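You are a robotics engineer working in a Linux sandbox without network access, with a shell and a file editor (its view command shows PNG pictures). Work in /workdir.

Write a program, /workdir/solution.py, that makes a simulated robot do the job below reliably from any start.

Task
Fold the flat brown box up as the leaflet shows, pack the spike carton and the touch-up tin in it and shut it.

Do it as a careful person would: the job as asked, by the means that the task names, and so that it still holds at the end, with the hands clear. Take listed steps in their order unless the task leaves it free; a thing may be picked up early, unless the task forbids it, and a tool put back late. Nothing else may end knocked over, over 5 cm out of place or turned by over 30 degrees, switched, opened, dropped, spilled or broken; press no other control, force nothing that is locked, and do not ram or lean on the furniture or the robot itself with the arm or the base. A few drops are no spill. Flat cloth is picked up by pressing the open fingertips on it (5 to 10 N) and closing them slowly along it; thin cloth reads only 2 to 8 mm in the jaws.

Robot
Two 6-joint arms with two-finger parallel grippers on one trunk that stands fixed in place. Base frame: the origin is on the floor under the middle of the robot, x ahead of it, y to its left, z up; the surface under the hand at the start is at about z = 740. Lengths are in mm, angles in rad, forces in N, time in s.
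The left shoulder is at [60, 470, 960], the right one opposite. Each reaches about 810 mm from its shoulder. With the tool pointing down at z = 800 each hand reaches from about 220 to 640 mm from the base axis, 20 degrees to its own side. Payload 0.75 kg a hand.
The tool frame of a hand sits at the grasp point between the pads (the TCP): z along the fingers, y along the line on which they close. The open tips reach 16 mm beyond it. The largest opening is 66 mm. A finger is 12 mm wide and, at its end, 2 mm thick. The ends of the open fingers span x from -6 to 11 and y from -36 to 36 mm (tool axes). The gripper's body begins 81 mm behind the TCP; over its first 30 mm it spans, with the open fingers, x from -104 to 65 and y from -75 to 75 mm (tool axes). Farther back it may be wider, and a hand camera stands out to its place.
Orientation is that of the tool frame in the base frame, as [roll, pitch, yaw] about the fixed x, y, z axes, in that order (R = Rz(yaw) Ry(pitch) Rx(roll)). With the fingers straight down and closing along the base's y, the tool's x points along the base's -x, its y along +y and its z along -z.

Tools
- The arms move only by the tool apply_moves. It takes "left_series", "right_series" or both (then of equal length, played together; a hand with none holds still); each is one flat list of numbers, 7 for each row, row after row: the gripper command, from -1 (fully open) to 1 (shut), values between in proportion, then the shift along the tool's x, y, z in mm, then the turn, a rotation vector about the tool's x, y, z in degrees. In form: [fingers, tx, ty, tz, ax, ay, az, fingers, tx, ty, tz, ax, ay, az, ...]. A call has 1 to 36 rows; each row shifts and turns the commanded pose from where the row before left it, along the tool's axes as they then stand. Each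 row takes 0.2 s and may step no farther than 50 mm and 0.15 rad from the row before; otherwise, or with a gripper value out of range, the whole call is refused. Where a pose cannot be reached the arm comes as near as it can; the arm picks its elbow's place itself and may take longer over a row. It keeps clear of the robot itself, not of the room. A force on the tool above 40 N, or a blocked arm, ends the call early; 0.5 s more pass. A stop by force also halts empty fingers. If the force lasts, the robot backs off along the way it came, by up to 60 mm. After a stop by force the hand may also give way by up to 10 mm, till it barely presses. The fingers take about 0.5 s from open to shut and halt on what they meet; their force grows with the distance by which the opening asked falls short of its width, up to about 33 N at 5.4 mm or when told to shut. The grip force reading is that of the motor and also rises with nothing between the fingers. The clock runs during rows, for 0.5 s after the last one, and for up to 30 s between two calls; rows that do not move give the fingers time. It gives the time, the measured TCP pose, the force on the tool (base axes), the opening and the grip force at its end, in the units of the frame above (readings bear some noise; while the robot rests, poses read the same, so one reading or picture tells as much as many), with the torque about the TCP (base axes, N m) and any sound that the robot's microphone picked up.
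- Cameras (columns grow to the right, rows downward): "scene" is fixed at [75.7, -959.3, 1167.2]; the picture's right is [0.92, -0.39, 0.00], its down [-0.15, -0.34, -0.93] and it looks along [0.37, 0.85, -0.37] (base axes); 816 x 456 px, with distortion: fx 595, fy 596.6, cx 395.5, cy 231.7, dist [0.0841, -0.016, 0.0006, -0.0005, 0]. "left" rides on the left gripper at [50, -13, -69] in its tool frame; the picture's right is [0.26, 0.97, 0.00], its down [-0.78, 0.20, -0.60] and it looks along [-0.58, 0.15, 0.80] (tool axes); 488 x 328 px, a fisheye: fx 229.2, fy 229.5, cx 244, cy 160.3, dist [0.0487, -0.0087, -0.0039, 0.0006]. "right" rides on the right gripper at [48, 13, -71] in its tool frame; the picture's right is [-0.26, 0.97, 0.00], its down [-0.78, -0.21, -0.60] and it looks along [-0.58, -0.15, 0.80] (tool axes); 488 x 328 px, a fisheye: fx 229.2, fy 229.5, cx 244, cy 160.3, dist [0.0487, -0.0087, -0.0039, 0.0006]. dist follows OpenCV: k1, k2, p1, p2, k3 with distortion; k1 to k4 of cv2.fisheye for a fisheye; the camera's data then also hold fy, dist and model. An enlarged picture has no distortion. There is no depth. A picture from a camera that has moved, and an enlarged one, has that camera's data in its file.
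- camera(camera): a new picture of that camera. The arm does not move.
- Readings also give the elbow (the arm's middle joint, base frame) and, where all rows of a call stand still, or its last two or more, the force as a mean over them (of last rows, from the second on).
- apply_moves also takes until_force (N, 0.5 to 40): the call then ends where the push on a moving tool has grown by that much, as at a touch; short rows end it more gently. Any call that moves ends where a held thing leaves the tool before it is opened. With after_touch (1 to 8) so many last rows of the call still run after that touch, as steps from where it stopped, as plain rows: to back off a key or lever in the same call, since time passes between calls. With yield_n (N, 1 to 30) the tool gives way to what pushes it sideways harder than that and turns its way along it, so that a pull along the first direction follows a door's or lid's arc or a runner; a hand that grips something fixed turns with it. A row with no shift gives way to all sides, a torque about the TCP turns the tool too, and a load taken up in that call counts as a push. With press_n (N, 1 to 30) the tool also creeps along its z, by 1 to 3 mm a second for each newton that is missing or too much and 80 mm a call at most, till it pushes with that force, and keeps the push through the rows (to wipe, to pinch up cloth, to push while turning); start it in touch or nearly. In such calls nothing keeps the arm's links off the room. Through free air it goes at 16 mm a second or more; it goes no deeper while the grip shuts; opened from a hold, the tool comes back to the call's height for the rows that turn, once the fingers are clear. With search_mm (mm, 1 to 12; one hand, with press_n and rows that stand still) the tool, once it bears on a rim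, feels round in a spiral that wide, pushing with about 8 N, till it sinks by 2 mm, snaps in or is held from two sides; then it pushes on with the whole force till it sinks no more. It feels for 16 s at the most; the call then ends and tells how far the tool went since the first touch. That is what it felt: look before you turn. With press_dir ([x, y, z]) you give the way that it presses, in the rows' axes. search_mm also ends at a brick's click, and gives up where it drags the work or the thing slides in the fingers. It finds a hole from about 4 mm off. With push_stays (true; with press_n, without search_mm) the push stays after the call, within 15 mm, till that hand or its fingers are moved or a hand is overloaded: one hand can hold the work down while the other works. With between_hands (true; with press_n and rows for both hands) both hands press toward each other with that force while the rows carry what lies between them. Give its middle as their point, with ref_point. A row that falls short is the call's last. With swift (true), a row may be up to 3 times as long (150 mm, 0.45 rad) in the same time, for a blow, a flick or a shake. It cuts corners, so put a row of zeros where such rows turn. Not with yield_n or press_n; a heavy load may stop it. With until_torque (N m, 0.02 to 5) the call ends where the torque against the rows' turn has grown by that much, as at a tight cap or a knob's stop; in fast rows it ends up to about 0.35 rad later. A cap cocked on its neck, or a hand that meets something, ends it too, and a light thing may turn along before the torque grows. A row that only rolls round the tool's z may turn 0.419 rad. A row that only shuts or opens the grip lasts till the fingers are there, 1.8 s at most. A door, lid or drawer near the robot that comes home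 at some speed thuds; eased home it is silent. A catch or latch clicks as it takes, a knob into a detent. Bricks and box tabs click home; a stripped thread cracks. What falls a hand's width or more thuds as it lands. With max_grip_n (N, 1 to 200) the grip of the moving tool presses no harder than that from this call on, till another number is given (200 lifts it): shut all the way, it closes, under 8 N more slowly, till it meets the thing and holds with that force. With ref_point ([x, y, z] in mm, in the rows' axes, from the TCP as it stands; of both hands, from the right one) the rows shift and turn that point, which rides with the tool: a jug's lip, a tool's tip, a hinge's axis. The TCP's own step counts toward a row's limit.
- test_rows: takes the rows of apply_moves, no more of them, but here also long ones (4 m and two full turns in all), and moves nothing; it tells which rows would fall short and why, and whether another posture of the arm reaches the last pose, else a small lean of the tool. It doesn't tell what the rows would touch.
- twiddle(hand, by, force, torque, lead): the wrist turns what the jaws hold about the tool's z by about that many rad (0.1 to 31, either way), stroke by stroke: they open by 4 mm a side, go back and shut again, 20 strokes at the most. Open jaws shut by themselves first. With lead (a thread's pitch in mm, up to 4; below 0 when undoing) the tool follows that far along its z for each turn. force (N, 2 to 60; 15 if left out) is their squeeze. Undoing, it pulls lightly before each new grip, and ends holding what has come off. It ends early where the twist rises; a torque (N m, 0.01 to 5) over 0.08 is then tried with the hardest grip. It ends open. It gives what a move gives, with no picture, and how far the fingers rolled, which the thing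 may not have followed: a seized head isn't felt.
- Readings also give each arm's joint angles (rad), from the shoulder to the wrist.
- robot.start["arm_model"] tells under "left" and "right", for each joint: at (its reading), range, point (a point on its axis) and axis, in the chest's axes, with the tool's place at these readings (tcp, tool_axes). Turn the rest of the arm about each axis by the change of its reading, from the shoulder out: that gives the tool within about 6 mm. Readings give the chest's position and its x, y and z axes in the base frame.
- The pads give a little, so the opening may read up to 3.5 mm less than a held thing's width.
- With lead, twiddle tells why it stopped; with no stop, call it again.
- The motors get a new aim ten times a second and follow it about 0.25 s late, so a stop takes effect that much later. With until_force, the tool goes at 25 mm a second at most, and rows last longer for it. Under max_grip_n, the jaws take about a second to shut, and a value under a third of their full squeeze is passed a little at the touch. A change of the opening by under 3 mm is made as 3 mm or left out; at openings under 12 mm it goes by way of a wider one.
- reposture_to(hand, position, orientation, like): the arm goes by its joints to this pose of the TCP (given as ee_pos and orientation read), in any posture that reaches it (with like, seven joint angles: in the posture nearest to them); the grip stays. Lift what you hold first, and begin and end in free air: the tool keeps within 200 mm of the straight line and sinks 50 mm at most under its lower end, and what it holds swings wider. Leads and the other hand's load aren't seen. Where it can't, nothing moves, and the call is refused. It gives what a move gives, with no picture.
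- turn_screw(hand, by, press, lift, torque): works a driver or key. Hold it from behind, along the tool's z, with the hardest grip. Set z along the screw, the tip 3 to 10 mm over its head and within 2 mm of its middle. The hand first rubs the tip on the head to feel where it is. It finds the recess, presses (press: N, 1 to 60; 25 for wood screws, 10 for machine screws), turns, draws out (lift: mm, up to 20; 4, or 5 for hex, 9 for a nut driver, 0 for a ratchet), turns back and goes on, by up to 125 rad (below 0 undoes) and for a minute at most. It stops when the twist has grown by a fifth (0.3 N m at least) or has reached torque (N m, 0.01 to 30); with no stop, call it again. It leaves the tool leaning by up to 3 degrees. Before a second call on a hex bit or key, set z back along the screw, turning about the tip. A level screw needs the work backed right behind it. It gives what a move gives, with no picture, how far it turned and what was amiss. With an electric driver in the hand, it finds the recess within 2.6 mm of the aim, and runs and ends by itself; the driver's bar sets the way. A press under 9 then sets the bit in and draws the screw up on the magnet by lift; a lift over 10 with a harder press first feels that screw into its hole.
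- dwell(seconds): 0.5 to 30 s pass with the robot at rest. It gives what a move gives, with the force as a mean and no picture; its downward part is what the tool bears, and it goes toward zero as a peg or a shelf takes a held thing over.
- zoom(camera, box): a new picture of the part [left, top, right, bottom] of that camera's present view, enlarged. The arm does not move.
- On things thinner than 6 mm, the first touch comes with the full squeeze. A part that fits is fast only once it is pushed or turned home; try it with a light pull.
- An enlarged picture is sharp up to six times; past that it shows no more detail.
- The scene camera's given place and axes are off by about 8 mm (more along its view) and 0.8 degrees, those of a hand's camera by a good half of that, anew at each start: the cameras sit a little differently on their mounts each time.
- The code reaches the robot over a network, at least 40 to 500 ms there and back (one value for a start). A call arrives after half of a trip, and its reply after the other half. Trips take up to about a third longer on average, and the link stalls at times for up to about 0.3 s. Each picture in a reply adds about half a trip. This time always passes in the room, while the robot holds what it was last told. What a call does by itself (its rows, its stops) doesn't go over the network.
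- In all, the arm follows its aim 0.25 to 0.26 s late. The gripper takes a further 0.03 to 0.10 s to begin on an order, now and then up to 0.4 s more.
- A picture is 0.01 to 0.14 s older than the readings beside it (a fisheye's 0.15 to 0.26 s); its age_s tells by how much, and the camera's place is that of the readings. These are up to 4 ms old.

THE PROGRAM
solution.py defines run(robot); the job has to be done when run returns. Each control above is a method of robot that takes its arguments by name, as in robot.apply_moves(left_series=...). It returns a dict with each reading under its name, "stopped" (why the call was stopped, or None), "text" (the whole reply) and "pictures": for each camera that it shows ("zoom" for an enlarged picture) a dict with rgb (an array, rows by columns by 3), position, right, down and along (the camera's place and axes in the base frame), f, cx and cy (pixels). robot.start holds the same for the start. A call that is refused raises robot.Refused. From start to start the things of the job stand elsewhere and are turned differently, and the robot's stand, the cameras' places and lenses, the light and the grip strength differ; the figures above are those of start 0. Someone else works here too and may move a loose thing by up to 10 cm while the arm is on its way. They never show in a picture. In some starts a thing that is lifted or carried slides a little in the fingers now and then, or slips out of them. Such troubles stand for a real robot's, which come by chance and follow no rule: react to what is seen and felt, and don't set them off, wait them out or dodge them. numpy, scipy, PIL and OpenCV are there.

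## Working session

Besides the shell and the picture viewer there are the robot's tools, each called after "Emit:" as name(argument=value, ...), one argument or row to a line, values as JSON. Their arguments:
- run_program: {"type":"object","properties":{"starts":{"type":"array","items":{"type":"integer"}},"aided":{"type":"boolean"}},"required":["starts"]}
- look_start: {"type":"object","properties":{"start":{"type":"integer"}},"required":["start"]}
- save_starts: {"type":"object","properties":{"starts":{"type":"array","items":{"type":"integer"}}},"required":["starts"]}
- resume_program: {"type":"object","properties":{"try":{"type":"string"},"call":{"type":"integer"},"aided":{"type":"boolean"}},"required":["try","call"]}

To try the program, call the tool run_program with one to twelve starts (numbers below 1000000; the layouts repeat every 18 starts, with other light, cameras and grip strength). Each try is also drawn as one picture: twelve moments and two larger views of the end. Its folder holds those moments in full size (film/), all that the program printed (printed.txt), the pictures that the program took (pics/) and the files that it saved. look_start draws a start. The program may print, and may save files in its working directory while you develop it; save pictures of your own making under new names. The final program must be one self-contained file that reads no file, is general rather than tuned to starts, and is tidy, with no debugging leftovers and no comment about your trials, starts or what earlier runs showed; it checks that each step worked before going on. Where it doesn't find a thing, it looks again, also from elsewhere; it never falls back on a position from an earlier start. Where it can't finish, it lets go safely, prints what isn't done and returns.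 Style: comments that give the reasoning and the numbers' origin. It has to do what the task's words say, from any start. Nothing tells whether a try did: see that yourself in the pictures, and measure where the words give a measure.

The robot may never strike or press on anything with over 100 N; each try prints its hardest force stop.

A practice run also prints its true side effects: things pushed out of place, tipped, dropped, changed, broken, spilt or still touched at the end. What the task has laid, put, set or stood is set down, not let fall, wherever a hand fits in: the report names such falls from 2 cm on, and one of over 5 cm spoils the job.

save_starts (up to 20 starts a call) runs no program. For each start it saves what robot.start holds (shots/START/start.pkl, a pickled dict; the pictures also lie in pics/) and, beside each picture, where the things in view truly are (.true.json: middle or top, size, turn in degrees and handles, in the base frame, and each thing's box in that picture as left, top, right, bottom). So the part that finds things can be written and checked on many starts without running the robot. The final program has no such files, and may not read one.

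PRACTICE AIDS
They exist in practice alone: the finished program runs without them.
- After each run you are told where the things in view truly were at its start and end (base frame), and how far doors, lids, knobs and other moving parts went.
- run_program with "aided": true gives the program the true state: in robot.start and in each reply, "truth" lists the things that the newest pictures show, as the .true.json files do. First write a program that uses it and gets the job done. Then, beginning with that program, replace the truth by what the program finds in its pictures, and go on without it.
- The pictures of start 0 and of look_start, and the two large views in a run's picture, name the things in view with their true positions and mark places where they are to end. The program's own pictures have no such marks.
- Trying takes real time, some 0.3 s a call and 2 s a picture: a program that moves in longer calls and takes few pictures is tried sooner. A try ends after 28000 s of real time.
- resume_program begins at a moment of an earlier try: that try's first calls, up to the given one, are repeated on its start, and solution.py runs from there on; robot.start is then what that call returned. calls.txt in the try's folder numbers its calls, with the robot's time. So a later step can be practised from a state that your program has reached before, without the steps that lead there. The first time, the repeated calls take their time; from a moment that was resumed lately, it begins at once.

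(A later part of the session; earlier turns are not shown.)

```bash
cd /workdir; ls -la . src dev
```

```text
.:
total 100
drwxr-xr-x  9 agent agent  4096 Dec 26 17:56 .
drwxr-xr-x 22 root  root   4096 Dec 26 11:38 ..
drwxr-xr-x  2 agent agent  4096 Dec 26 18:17 __pycache__
drwxr-xr-x  2 agent agent  4096 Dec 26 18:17 dev
drwxr-xr-x  2 agent agent  4096 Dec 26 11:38 pics
drwxr-xr-x 80 agent agent  4096 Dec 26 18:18 runs
drwxr-xr-x 38 agent agent  4096 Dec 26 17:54 shots
-rw-r--r--  1 agent agent 50043 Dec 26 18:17 solution.py
drwxr-xr-x  2 agent agent  4096 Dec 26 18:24 src
drwxr-xr-x  3 agent agent  4096 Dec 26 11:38 start0

dev:
total 6832
drwxr-xr-x 2 agent agent    4096 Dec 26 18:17 .
drwxr-xr-x 9 agent agent    4096 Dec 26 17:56 ..
-rw-r--r-- 1 agent agent    9047 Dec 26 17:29 arms.py
-rw-r--r-- 1 agent agent    7295 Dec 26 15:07 arms_old.py
-rw-r--r-- 1 agent agent    3143 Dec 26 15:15 base.py
-rw-r--r-- 1 agent agent    2373 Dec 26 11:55 dry.py
-rw-r--r-- 1 agent agent     616 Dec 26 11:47 e1.py
-rw-r--r-- 1 agent agent    1292 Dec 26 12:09 e10.py
-rw-r--r-- 1 agent agent    3249 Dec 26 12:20 e11.py
-rw-r--r-- 1 agent agent    2399 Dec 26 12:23 e12.py
-rw-r--r-- 1 agent agent    1163 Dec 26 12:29 e13.py
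-rw-r--r-- 1 agent agent    3251 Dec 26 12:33 e14.py
-rw-r--r-- 1 agent agent    2873 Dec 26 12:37 e15.py
-rw-r--r-- 1 agent agent     614 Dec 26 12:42 e16.py
-rw-r--r-- 1 agent agent     571 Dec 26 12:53 e17.py
-rw-r--r-- 1 agent agent     485 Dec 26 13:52 e18.py
-rw-r--r-- 1 agent agent    2204 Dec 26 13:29 e19.py
-rw-r--r-- 1 agent agent     970 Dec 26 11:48 e2.py
-rw-r--r-- 1 agent agent     115 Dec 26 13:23 e20.py
-rw-r--r-- 1 agent agent     503 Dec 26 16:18 e21.py
-rw-r--r-- 1 agent agent    1028 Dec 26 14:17 e22.py
-rw-r--r-- 1 agent agent    2234 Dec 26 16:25 e23.py
-rw-r--r-- 1 agent agent    1745 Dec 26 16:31 e24.py
-rw-r--r-- 1 agent agent    2053 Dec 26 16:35 e25.py
-rw-r--r-- 1 agent agent     453 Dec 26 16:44 e26.py
-rw-r--r-- 1 agent agent    1446 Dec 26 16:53 e27.py
-rw-r--r-- 1 agent agent    2800 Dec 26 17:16 e28.py
-rw-r--r-- 1 agent agent    1799 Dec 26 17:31 e29.py
-rw-r--r-- 1 agent agent     996 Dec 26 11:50 e3.py
-rw-r--r-- 1 agent agent    1698 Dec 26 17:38 e30.py
-rw-r--r-- 1 agent agent     948 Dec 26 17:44 e31.py
-rw-r--r-- 1 agent agent     860 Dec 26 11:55 e4.py
-rw-r--r-- 1 agent agent     366 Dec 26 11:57 e5.py
-rw-r--r-- 1 agent agent    1083 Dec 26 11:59 e6.py
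-rw-r--r-- 1 agent agent    1080 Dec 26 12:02 e7.py
-rw-r--r-- 1 agent agent    1438 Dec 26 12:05 e8.py
-rw-r--r-- 1 agent agent    1482 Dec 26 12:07 e9.py
-rw-r--r-- 1 agent agent    4930 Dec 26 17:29 geo.py
-rw-r--r-- 1 agent agent   18834 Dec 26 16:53 job.py
-rw-r--r-- 1 agent agent   16517 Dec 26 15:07 job_old.py
-rwxr-xr-x 1 agent agent     379 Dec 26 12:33 last.sh
-rw-r--r-- 1 agent agent     403 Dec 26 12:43 lib.py
-rwxr-xr-x 1 agent agent     255 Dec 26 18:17 mk.sh
-rw-r--r-- 1 agent agent     827 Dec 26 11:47 mont.py
-rw-r--r-- 1 agent agent     249 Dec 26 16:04 off.py
-rw-r--r-- 1 agent agent    1456 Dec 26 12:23 plan.py
-rw-r--r-- 1 agent agent     665 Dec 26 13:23 rec.py
-rw-r--r-- 1 agent agent 1121363 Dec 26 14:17 s1.pkl
-rw-r--r-- 1 agent agent 1121637 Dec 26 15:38 s2.pkl
-rw-r--r-- 1 agent agent 1121671 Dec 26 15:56 s3.pkl
-rw-r--r-- 1 agent agent 1121671 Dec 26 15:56 s4.pkl
-rw-r--r-- 1 agent agent 1121950 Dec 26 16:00 s5.pkl
-rw-r--r-- 1 agent agent 1122119 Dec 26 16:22 s6.pkl
-rwxr-xr-x 1 agent agent     128 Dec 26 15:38 show.sh
-rw-r--r-- 1 agent agent    1775 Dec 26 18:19 vlib.py
-rw-r--r-- 1 agent agent    1336 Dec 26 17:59 x1.py
-rw-r--r-- 1 agent agent     361 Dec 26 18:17 x2.py
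-rw-r--r-- 1 agent agent    2412 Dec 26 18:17 z_dev.py

src:
total 112
drwxr-xr-x 2 agent agent  4096 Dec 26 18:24 .
drwxr-xr-x 9 agent agent  4096 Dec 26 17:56 ..
-rw-r--r-- 1 agent agent  2609 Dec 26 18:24 a_maths.py
-rw-r--r-- 1 agent agent  3980 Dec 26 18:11 b_arm.py
-rw-r--r-- 1 agent agent  7350 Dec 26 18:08 c_motion.py
-rw-r--r-- 1 agent agent  4706 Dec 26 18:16 d_blank.py
-rw-r--r-- 1 agent agent  6513 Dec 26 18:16 e_vision.py
-rw-r--r-- 1 agent agent 13077 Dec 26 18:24 f_plan.py
-rw-r--r-- 1 agent agent  6621 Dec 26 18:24 g_sight.py
-rw-r--r-- 1 agent agent  5564 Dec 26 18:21 h_items.py
-rw-r--r-- 1 agent agent  6706 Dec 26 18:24 i_plan2.py
-rw-r--r-- 1 agent agent 13482 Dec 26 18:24 j_worker.py
-rw-r--r-- 1 agent agent 14878 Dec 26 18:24 k_job.py
```

```bash
cd /workdir; cat src/a_maths.py src/b_arm.py src/c_motion.py
```

```text
import re
from functools import partial
from itertools import product

import cv2
import numpy as np
from scipy.linalg import block_diag
from scipy.ndimage import binary_fill_holes, distance_transform_edt
from scipy.spatial import KDTree
from scipy.spatial.distance import cdist
from scipy.spatial.transform import Rotation

TABLE = 740.0                   # height of the bench top
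UP = np.array([0.0, 0.0, 1.0])
HANDS = ('left', 'right')
OTHER = {'left': 'right', 'right': 'left'}


class Trouble(Exception):
    """A step did not go as planned; the hands back off and the job is looked at anew."""


# ---------------------------------------------------------------- poses (4 x 4, mm and degrees)

def unit(v):
    v = np.asarray(v, float)
    return v / np.linalg.norm(v)


def cs(deg):
    return np.cos(np.radians(deg)), np.sin(np.radians(deg))


def dot(a, b):
    return (a * b).sum(-1)


def cross(a, b):
    return a[..., [1, 2, 0]] * b[..., [2, 0, 1]] - a[..., [2, 0, 1]] * b[..., [1, 2, 0]]


def turned(vector):
    """Rotation matrix of a rotation vector."""
    return cv2.Rodrigues(np.radians(np.asarray(vector, float)))[0]


def rot(axis, deg):
    return turned(unit(axis) * deg)


def rotvec(R):
    return np.degrees(Rotation.from_matrix(R).as_rotvec())


def pose(R, p):
    T = np.eye(4)
    T[:3, :3], T[:3, 3] = R, p
    return T


def inv(T):
    return pose(T[:3, :3].T, -T[:3, :3].T @ T[:3, 3])


def xf(T, points):
    return np.asarray(points, float) @ T[:3, :3].T + T[:3, 3]


def about(point, R):
    return pose(R, point - R @ point)


def moved(T, shift):
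    return pose(T[:3, :3], T[:3, 3] + shift)


def rise(T, height):
    return moved(T, height * UP)


def on_table(x, y, yaw):
    return pose(rot(UP, yaw), [x, y, TABLE])


def place_of(T):
    return np.array([T[0, 3], T[1, 3], np.degrees(np.arctan2(T[1, 0], T[0, 0]))])


def between(A, B, share):
    R = A[:3, :3] @ turned(share * rotvec(A[:3, :3].T @ B[:3, :3]))
    return pose(R, A[:3, 3] + share * (B[:3, 3] - A[:3, 3]))


def apart(A, B, mm, deg):
    """Distance of two poses in steps of at most mm and deg."""
    turn = np.linalg.norm(rotvec(A[:3, :3].T @ B[:3, :3]))
    return max(np.linalg.norm(A[:3, 3] - B[:3, 3]) / mm, turn / deg)


def frame(z, y):
    """Axes with this z, and y as near as can be to the one given."""
    z = unit(z)
    y = unit(np.asarray(y, float) - z * (z @ y))
    return np.column_stack([cross(y, z), y, z])


def lean(toward, deg):
    """Direction that points down, leaning by deg toward a level direction."""
    c, s = cs(deg)
    return np.r_[s * unit(toward[:2]), -c]


# ---------------------------------------------------------------- one arm's geometry
# Lengths from the arm model: shoulder to elbow, elbow to wrist, wrist to TCP. The joints are taken as
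# waist azimuth, upper arm elevation, elbow bend, forearm roll, wrist pitch and wrist roll.

SHOULDER = {'left': np.array([60.0, 470, 960]), 'right': np.array([60.0, -470, 960])}
UPPER, FORE, HAND = 305.9, 300.0, 200.0
TIP = 16.0                      # the fingertips' reach beyond the TCP
OPEN, SHUT = 66.0, 0.0          # openings of the jaws
STIFFNESS = np.array([60.0, 290, 300, 24, 140, 12])         # N m / rad, measured by pressing on the bench
STICTION = np.array([0.15, 0.8, 0.4, 0.2, 0.3, 0.15])       # degrees that each joint stays behind its command


def bearing(azimuth, elevation):
    return np.stack([np.cos(elevation) * np.cos(azimuth), np.cos(elevation) * np.sin(azimuth), np.sin(elevation)], -1)


def wrist_of(hand, T):
    """From the shoulder to the wrist. Like `joints` and `ease`, it takes one pose or an array of them."""
    return T[..., :3, 3] - HAND * T[..., :3, 2] - SHOULDER[hand]


def joints(hand, T):
    y, z, wrist = T[..., :3, 1], T[..., :3, 2], wrist_of(hand, T)
    d, azimuth = np.sqrt(dot(wrist, wrist)), np.arctan2(wrist[..., 1], wrist[..., 0])
    up = np.arcsin(wrist[..., 2] / d) + np.arccos(np.minimum((d * d + UPPER ** 2 - FORE ** 2) / (2 * d * UPPER), 1))
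    bend = np.arccos(np.minimum((d * d - UPPER ** 2 - FORE ** 2) / (2 * UPPER * FORE), 1))
    along, aside = bearing(azimuth, up - bend), bearing(azimuth + np.pi / 2, 0 * d)
    above = cross(along, aside)
    pitch, roll = np.arccos(np.clip(dot(z, along), -1, 1)), np.arctan2(dot(z, aside), -dot(z, above))
    axis = np.cos(roll)[..., None] * aside + np.sin(roll)[..., None] * above
    return np.degrees([azimuth, up, bend, roll, pitch, np.arctan2(dot(cross(axis, y), z), dot(axis, y))])


def tool_at(hand, q):
    azimuth, up, bend, roll, pitch, spin = np.radians(q)
    along, aside = bearing(azimuth, up - bend), bearing(azimuth + np.pi / 2, 0)
    axis = np.cos(roll) * aside + np.sin(roll) * cross(along, aside)
    z = np.cos(pitch) * along + np.sin(pitch) * cross(axis, along)
    y = np.cos(spin) * axis + np.sin(spin) * cross(z, axis)
    return pose(np.column_stack([cross(y, z), y, z]), SHOULDER[hand] + UPPER * bearing(azimuth, up) + FORE * along + HAND * z)


def bent(hand, T, change):
    """The pose T after this change of the joints."""
    q = joints(hand, T)
    return tool_at(hand, q + change) @ inv(tool_at(hand, q)) @ T


def tip_of(T):
    return T[..., :3, 3] + TIP * T[..., :3, 2]


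def yielding(hand, q, force):
    """Degrees by which each joint gives way to a force on the fingertips."""
    here = tip_of(tool_at(hand, q))
    levers = np.array([tip_of(tool_at(hand, q + 0.01 * e)) - here for e in np.eye(6)]) / np.radians(0.01)
    return np.degrees(levers @ force / 1000 / STIFFNESS)


def give(hand, T, force):
    """How far the soft arm gives way to a force on the fingertips."""
    q = joints(hand, T)
    return np.linalg.norm(tip_of(tool_at(hand, q + 0.01 * yielding(hand, q, force))) - tip_of(tool_at(hand, q))) / 0.01


def ease(hand, T):
    """Roughly the mm left to the arm's limits: full stretch, joint stops and the straight wrist."""
    _, up, _, roll, pitch, spin = joints(hand, T)
    d = np.linalg.norm(wrist_of(hand, T), axis=-1)
    return np.min([595 - d, d - 180, 6 * (up - 11), 2 * (pitch - 18), 2 * (120 - pitch),
                   2 * (110 - abs(roll)), 2 * (165 - abs(spin))], 0)


def tip_pose(p, z, y):
    """The pose with the middle of the fingertips at p."""
    R = frame(z, y)
    return pose(R, np.asarray(p, float) - TIP * R[:, 2])


def finger_pose(p, z, side, flip, opening=OPEN):
    """The pose with the tip of the finger on that side at p; flip says which way round the hand is."""
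    T = tip_pose(p, z, flip * np.asarray(side, float))
    return moved(T, -flip * opening / 2 * T[:3, 1] - 2 * T[:3, 0])


# ---------------------------------------------------------------- moving both arms

class Arms:
    """Turns poses into rows. The joints are soft and sticky, so each command leads its aim by what
    the joints will lag and by what they will give under the load that the hand is to push with.

    Poses and forces, in and out, are true ones in `frame`, which is the box's; `offset` holds how far
    each joint truly stands from its reading."""

    def __init__(self, robot):
        self.robot, self.reply, self.heard = robot, robot.start, ''
        self.frame, self.offset = np.eye(4), {h: np.zeros(6) for h in HANDS}
        self.opening = {h: float(robot.start[h + '_gripper_width']) for h in HANDS}
        self.rest()

    def rest(self):
        """After a stop the robot's commands are where the hands are."""
        self.sent = {h: self.read(h) for h in HANDS}
        self.goal = dict(self.sent)
        self.load = {h: np.zeros(3) for h in HANDS}
        self.drag = {h: np.zeros(6) for h in HANDS}

    def read(self, hand):
        return pose(Rotation.from_euler('xyz', self.reply[hand + '_orientation']).as_matrix(), self.reply[hand + '_ee_pos'])

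    def true(self, hand, T):
        return inv(self.frame) @ bent(hand, T, self.offset[hand])

    def as_read(self, hand, T):
        return bent(hand, self.frame @ T, -self.offset[hand])

    def at(self, hand):
        return self.true(hand, self.read(hand))

    def aim(self, hand):
        return self.true(hand, self.goal[hand])

    def tip(self, hand):
        return tip_of(self.at(hand))

    def force(self, hand):
        """The force that the hand is meant to exert."""
        return self.frame[:3, :3].T @ self.load[hand]

    def width(self, hand):
        return self.reply[hand + '_gripper_width']

    def command(self, hand, load):
        q = joints(hand, self.goal[hand])
        return tool_at(hand, q + STICTION * self.drag[hand] + yielding(hand, q, load))

    def path(self, ways, step, turn, swing):
        """Cuts the ways into rows of (pose, opening); the k-th entries of both hands are reached together."""
        now = {h: (self.goal[h], self.opening[h]) for h in ways}
        rows = []
        for k in range(max(map(len, ways.values()))):
            lines, count = {}, 1
            for h, way in ways.items():
                entry = way[min(k, len(way) - 1)]
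                T, opening = entry if isinstance(entry, tuple) else (None, entry) if np.isscalar(entry) else (entry, now[h][1])
                start, end = now[h][0], now[h][0] if T is None else self.as_read(h, T)
                if swing:
                    ends = joints(h, start), joints(h, end)
                    lines[h] = lambda t, h=h, q=ends: tool_at(h, q[0] + t * (q[1] - q[0]))
                else:
                    lines[h] = lambda t, a=start, b=end: between(a, b, t)
                marks = [lines[h](t) for t in np.linspace(0, 1, 11 if swing else 2)]
                longest = max(apart(a, b, step, turn) for a, b in zip(marks, marks[1:]))
                count = max(count, int(np.ceil((len(marks) - 1) * longest - 1e-6)))
                now[h] = end, opening
            rows += [{h: (lines[h]((i + 1) / count), now[h][1]) for h in ways} for i in range(count)]
        return rows

    def go(self, ways, step=30.0, turn=7.0, hold=0, swing=False, push=None, press=None, along=None, free=False, **options):
        """ways: for each hand a list of poses, openings or (pose, opening), or one of these.

        push: the force that a hand is to exert by the end. press: the robot keeps this force `along` a
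        direction by itself. free: the move ends in free air, so what is left of the error is made up
        for in the next move. swing: go by the joints instead of in a straight line."""
        rows = self.path({h: w if isinstance(w, list) else [w] for h, w in ways.items()}, step, turn, swing)
        want = {h: self.frame[:3, :3] @ push[h] if h in (push or ()) else self.load[h] for h in ways}
        pressing = {}
        if press:
            along = None if along is None else self.frame[:3, :3] @ unit(along)
            pressing = {h: self.goal[h][:3, 2] if along is None else along for h in ways}
            want = {h: w + (press - w @ pressing[h]) * pressing[h] for h, w in want.items()}
            options['press_n'] = press
            if along is not None:
                options['press_dir'] = (self.sent[next(iter(ways))][:3, :3].T @ along).tolist()
        commands = []
        for k, row in enumerate(rows + rows[-1:] * hold):
            for h, (T, opening) in row.items():
                if not press:
                    self.drag[h] = np.clip(self.drag[h] + (joints(h, T) - joints(h, self.goal[h])) / 0.3, -1, 1)
                self.goal[h], self.opening[h] = T, opening
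                self.load[h] = self.load[h] + (want[h] - self.load[h]) / max(len(rows) - k, 1)
            commands.append({h: (self.command(h, self.load[h]), self.opening[h]) for h in row})
        self.send(commands, pressing, options)
        for h in ways:
            off = self.read(h)[:3, 3] - self.goal[h][:3, 3]
            if press:
                self.goal[h] = moved(self.goal[h], (off @ pressing[h]) * pressing[h])
                self.sent[h] = self.command(h, self.load[h])
            elif free:
                self.sent[h] = moved(self.sent[h], off)

    def send(self, commands, pressing, options):
        carrying, slips = options.pop('carrying', False), 0
        while commands:
            series, played = {h + '_series': [] for h in commands[0]}, []
            while commands and len(played) < 36:
                parts = int(max(apart(self.sent[h], T, 46, 8.2) for h, (T, _) in commands[0].items())) + 1
                for h, (T, opening) in commands[0].items():
                    T, R = between(self.sent[h], T, 1 / parts), self.sent[h][:3, :3]
                    shift, self.sent[h] = T[:3, 3] - self.sent[h][:3, 3], T
                    if pressing:
                        shift -= (shift @ pressing[h]) * pressing[h]
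                    grip = float(np.clip(1 - 2 * opening / OPEN, -1, 1))
                    series[h + '_series'] += [grip, *(R.T @ shift).tolist(), *rotvec(R.T @ T[:3, :3]).tolist()]
                played.append(commands.pop(0) if parts == 1 else commands[0])
            self.reply = self.robot.apply_moves(**series, **options)
            self.heard += ' '.join(re.findall(r'heard: (.*)', self.reply['text']))
            why = self.reply['stopped'] or ('out of reach' if 'out of reach' in self.reply['text'] else None)
            if not why:
                continue
            row, slips = re.search(r'row (\d+)', why), slips + 1
            if 'left the tool' not in why or carrying or not row or slips > 5:
                self.rest()
                raise Trouble(why)
            # Card that slides out from between the fingers counts as a lost load. Nothing is wrong then,
            # but the stop has taken the push off both hands, so that is put back before going on.
            self.sent = {h: self.read(h) for h in HANDS}
            idle = {h: (self.command(h, 0.85 * self.load[h]), self.opening[h]) for h in HANDS if not pressing}
            commands = played[int(row[1]) - 1:] + commands
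            commands = [{**idle, **each} for each in commands[:1] + commands]
```

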